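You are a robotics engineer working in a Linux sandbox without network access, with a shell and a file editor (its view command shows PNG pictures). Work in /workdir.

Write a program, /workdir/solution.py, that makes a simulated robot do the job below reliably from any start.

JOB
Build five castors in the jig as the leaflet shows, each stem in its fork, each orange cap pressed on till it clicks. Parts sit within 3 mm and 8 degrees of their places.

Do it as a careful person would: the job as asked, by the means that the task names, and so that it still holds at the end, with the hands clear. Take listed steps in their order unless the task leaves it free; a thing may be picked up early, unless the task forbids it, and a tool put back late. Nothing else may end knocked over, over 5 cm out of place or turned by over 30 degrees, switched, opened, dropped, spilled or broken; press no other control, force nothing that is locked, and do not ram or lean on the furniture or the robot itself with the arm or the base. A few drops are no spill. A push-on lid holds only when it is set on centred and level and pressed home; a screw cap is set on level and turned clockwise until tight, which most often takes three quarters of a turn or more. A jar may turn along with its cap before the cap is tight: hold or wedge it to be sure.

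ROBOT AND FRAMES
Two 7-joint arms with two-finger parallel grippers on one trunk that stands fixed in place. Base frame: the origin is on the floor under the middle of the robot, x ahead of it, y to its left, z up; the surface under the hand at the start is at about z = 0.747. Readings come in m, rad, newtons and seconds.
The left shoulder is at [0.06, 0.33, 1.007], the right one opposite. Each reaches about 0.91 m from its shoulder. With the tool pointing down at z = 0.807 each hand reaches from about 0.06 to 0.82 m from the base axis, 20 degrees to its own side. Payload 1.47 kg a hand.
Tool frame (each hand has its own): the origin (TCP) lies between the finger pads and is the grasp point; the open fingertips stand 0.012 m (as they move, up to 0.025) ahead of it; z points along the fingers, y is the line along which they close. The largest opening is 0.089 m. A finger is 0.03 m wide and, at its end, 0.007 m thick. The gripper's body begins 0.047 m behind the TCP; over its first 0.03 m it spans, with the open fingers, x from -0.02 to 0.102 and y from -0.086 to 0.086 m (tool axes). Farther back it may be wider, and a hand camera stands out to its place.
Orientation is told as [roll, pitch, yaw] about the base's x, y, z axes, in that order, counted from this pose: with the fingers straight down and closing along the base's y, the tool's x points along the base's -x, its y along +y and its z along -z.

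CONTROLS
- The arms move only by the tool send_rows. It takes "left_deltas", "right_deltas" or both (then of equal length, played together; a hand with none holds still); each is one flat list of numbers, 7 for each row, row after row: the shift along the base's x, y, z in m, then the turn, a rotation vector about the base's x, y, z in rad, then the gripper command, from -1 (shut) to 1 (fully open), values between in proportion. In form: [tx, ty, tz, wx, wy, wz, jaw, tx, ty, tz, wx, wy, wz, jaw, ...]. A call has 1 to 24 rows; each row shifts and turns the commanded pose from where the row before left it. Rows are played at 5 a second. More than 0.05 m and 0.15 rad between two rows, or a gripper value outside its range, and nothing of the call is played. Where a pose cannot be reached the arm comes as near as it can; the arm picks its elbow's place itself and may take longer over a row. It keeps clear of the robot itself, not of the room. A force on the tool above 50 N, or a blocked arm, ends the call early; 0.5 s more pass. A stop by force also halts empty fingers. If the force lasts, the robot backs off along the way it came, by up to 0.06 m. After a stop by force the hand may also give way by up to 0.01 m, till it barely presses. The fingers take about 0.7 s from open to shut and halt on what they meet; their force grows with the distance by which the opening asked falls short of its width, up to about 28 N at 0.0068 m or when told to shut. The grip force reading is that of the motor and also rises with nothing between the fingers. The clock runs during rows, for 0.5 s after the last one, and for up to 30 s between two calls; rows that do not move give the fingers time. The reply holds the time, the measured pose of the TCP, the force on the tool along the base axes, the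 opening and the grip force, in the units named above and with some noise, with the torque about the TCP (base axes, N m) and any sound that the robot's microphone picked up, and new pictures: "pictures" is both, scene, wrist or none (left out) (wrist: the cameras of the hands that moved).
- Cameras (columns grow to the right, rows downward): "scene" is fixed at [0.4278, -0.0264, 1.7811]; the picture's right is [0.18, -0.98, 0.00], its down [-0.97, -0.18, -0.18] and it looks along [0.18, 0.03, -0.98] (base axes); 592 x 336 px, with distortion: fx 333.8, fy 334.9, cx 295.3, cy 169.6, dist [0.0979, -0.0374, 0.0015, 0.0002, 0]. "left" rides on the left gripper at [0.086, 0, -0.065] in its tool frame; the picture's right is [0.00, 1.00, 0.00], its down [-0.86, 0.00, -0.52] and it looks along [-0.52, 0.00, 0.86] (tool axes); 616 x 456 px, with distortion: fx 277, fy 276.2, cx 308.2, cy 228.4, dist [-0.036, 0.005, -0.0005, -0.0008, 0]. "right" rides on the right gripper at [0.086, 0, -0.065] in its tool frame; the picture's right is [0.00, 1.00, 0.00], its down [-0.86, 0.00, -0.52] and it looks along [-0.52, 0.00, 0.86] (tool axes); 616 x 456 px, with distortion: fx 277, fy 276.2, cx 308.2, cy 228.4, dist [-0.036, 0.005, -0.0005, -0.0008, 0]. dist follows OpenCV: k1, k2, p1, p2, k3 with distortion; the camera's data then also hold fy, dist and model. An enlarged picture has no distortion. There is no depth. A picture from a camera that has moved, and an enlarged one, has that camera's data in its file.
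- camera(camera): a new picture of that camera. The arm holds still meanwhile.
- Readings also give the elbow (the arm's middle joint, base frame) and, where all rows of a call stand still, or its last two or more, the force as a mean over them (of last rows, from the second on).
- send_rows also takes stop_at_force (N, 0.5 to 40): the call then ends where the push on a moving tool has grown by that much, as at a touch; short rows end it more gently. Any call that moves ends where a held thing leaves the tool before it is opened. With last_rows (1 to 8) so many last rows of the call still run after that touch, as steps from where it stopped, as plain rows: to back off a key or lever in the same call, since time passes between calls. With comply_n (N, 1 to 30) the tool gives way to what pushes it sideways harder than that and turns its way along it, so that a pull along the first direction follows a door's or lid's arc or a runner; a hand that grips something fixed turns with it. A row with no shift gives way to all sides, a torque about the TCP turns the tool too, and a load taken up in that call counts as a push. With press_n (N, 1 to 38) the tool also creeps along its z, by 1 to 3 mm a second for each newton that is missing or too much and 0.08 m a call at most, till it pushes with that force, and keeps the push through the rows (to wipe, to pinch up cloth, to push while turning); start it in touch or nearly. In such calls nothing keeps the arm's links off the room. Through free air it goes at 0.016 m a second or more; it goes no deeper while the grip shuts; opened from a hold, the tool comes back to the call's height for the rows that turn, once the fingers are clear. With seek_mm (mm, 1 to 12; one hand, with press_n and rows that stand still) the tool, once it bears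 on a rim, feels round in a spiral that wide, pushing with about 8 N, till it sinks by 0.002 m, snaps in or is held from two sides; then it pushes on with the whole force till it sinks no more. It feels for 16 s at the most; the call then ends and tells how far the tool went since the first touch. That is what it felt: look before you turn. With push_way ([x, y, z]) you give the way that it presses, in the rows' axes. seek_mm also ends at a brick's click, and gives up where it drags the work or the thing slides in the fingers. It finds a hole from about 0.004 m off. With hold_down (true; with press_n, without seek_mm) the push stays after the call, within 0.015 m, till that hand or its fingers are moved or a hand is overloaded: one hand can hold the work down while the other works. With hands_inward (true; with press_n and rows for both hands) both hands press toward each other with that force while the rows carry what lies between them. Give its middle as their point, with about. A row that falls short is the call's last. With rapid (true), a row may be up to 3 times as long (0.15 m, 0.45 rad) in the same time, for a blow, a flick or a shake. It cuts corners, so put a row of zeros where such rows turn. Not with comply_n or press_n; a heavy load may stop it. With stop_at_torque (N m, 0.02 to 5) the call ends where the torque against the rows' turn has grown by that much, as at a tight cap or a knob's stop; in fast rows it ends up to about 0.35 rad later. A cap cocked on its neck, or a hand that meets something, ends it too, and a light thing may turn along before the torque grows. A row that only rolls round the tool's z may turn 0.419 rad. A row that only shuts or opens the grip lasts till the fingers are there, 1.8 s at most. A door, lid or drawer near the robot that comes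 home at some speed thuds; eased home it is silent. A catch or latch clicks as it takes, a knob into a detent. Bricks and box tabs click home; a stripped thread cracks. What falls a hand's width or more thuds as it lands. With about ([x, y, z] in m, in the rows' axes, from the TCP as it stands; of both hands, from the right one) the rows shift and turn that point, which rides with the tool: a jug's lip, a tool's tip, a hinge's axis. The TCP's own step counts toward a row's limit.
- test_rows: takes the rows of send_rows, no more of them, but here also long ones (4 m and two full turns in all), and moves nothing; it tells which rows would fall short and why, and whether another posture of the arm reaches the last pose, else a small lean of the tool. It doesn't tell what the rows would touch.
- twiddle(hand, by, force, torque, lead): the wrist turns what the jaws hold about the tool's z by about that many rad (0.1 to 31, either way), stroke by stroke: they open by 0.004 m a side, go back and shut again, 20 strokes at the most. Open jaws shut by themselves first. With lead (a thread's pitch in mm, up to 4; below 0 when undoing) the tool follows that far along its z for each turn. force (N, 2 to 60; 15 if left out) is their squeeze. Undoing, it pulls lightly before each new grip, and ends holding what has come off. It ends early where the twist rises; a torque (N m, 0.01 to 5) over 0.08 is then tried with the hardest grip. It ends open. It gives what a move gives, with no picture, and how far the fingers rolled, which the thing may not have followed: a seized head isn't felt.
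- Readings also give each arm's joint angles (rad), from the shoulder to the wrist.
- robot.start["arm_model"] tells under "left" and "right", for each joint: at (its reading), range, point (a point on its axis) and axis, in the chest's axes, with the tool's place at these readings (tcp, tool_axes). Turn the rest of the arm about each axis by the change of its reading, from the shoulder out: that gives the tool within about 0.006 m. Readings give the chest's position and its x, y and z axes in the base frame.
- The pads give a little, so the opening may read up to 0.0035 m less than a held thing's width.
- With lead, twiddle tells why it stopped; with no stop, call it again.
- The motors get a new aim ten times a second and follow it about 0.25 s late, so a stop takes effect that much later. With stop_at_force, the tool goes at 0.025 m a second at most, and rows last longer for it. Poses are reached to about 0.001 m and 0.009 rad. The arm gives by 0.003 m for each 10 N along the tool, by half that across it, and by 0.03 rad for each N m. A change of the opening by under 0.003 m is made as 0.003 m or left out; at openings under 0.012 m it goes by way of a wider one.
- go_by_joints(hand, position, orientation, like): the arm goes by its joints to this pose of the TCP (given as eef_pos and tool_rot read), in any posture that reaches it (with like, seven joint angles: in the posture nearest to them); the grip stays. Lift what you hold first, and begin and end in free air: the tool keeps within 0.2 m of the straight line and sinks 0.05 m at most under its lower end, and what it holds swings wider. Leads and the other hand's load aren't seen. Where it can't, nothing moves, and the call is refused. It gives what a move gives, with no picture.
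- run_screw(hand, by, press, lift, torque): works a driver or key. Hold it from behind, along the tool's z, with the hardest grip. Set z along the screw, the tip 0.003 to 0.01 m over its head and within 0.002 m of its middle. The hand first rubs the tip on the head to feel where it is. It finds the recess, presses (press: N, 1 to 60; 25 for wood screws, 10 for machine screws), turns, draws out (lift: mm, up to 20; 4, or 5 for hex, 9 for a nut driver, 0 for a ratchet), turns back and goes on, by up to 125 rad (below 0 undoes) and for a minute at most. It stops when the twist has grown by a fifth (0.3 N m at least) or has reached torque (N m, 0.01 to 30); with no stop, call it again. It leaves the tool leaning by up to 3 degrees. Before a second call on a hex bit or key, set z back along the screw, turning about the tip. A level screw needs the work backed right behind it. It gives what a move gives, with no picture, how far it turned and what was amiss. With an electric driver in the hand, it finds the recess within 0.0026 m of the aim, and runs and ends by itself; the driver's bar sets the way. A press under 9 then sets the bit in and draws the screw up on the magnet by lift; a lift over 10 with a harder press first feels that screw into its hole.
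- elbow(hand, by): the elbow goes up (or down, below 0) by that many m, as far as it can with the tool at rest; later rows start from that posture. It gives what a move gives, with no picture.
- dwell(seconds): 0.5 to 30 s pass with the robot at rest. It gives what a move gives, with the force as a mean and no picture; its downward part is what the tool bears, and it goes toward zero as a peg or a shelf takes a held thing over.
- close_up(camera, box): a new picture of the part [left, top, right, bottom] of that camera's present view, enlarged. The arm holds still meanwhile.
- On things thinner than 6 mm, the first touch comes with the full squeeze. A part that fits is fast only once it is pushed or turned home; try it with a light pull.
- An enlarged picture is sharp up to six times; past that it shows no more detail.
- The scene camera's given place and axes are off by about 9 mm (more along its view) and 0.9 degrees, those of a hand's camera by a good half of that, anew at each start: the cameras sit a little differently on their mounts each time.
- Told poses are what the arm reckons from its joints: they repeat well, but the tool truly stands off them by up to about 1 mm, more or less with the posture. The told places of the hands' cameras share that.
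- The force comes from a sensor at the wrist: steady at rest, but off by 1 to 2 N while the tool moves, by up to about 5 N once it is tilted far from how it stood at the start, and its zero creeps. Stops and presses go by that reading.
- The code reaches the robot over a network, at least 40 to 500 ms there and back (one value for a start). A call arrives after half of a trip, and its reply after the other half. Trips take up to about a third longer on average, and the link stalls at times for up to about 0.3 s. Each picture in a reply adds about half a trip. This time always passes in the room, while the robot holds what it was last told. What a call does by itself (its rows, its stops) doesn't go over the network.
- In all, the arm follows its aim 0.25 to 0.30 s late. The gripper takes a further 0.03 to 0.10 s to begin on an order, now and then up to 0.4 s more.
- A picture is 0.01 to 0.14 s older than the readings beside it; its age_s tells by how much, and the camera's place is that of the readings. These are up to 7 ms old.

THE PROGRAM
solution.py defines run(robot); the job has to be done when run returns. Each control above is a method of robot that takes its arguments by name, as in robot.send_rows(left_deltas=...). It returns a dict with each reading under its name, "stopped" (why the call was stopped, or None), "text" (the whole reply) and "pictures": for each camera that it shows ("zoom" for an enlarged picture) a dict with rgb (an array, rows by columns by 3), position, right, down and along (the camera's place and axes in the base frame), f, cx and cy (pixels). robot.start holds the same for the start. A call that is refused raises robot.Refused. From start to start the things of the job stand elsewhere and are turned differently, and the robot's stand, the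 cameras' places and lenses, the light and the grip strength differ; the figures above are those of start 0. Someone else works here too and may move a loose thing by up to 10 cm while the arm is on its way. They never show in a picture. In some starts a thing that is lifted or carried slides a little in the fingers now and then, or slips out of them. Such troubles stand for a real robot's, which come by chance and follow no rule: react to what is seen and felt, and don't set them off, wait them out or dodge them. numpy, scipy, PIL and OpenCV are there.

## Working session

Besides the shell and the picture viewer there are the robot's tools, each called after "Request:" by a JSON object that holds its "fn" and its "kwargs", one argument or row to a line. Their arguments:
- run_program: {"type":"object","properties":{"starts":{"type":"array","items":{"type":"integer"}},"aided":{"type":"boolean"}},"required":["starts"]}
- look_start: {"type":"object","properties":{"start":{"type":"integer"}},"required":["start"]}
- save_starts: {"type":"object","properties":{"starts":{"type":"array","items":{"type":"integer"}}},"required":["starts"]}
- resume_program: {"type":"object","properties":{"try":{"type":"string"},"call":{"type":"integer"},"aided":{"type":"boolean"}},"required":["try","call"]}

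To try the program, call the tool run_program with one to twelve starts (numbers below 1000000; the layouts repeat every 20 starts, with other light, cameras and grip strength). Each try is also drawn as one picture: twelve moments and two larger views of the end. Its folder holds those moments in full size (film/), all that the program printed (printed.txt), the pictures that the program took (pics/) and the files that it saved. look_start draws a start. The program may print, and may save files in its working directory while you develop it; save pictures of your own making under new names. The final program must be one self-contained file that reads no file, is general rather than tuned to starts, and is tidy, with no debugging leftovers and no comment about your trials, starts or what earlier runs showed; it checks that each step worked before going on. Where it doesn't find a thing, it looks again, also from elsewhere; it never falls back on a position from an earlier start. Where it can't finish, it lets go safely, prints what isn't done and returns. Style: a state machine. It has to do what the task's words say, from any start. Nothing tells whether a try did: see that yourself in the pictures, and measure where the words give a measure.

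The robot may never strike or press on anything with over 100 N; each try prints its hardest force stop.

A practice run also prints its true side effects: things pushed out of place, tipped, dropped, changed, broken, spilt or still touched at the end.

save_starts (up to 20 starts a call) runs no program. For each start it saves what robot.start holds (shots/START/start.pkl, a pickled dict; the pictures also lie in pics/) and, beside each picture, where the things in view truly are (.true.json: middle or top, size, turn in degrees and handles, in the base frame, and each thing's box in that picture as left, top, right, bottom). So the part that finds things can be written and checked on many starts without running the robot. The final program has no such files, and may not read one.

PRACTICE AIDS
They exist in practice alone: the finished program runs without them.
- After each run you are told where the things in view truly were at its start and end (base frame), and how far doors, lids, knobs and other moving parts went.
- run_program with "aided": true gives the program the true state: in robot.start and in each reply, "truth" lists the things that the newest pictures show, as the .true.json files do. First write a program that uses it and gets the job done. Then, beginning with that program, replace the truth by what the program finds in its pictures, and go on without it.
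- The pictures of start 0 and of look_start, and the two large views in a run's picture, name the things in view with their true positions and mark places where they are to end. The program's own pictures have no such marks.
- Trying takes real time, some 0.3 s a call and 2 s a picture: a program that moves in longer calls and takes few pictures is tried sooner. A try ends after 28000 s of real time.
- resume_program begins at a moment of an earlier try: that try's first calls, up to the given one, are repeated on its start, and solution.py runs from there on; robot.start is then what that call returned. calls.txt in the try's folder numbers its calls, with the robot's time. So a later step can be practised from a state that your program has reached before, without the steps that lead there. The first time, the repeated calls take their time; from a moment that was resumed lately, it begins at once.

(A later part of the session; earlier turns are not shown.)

View /tmp/ends039.png

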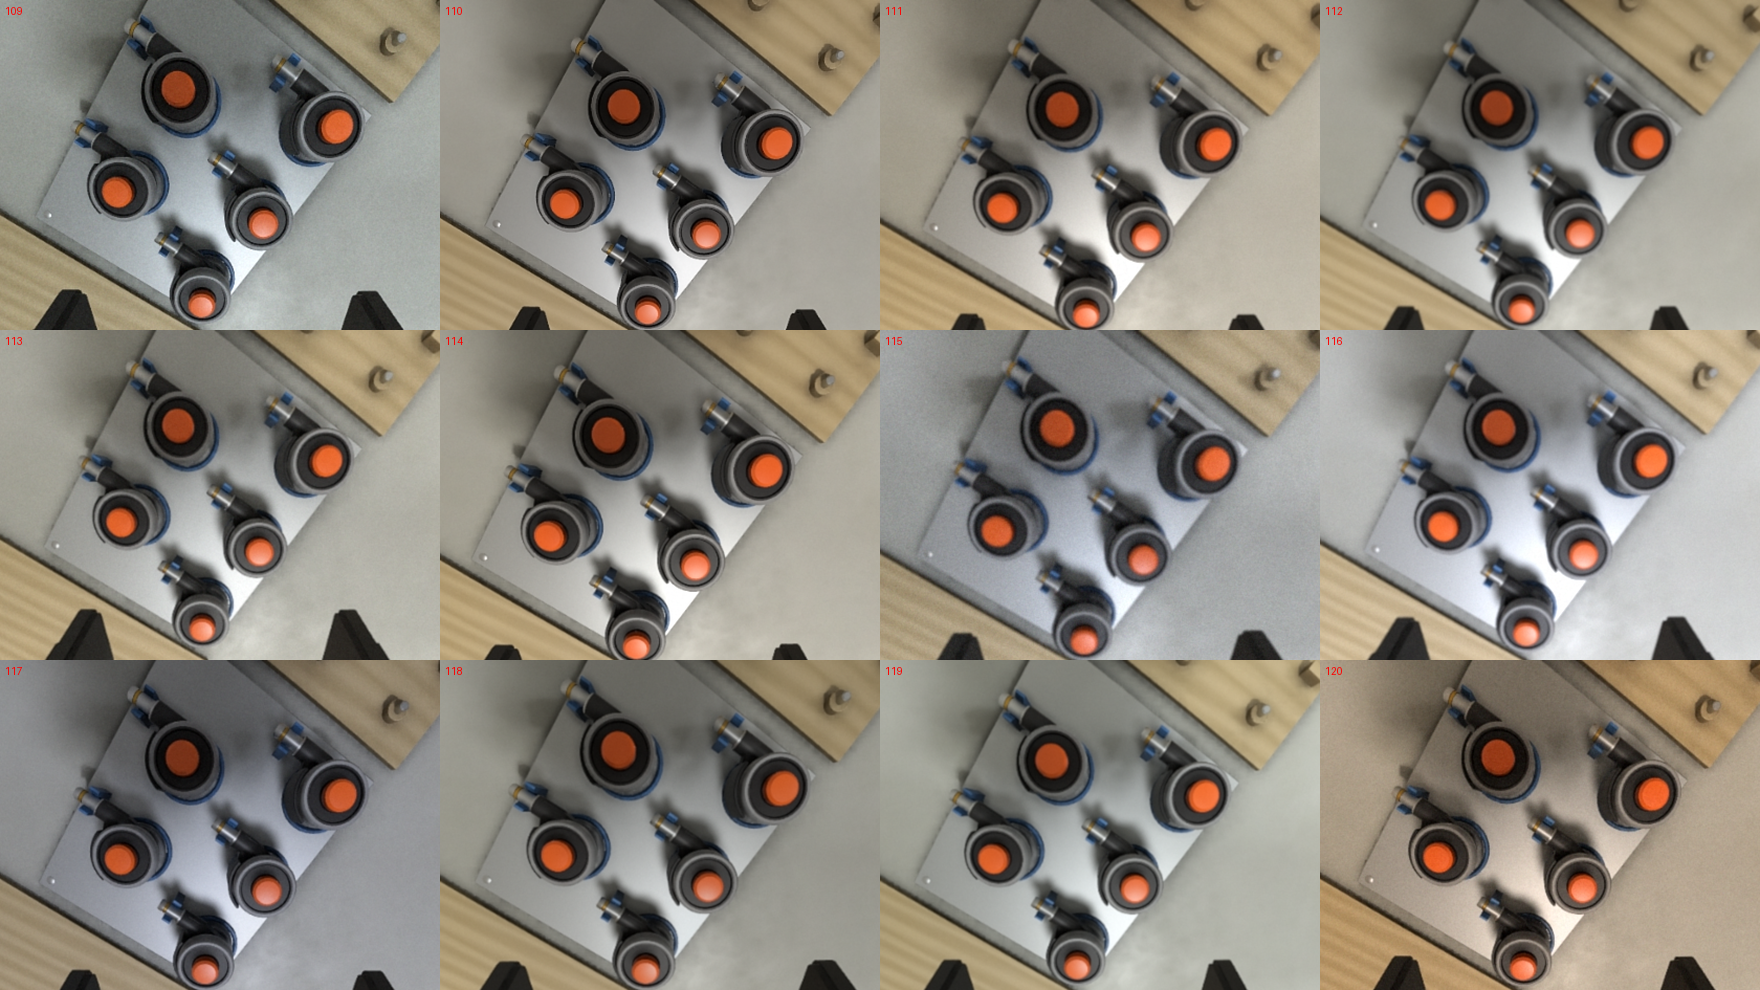

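View /workdir/runs/039_start112/film.png

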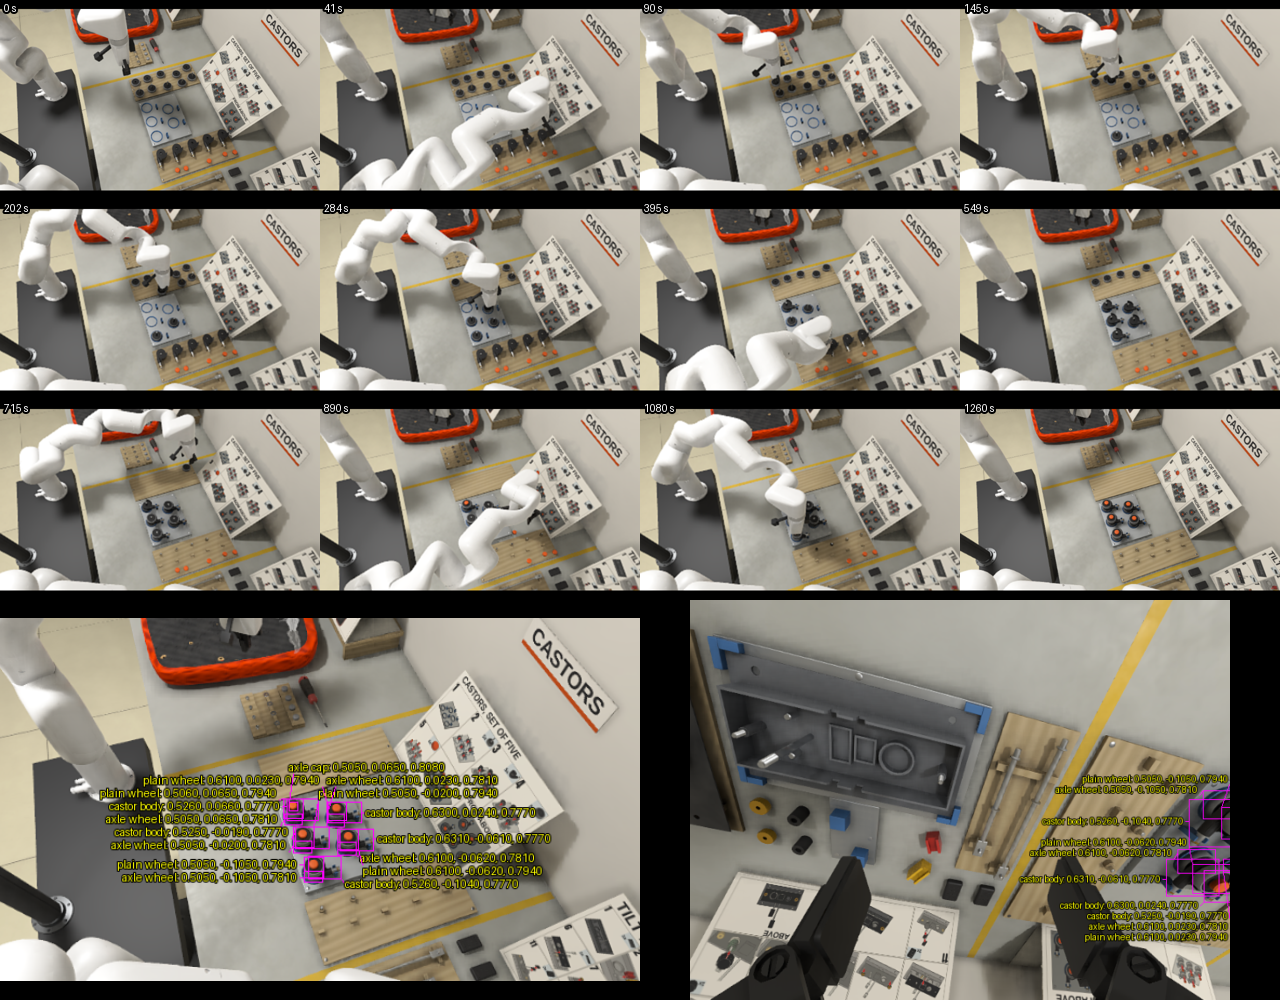

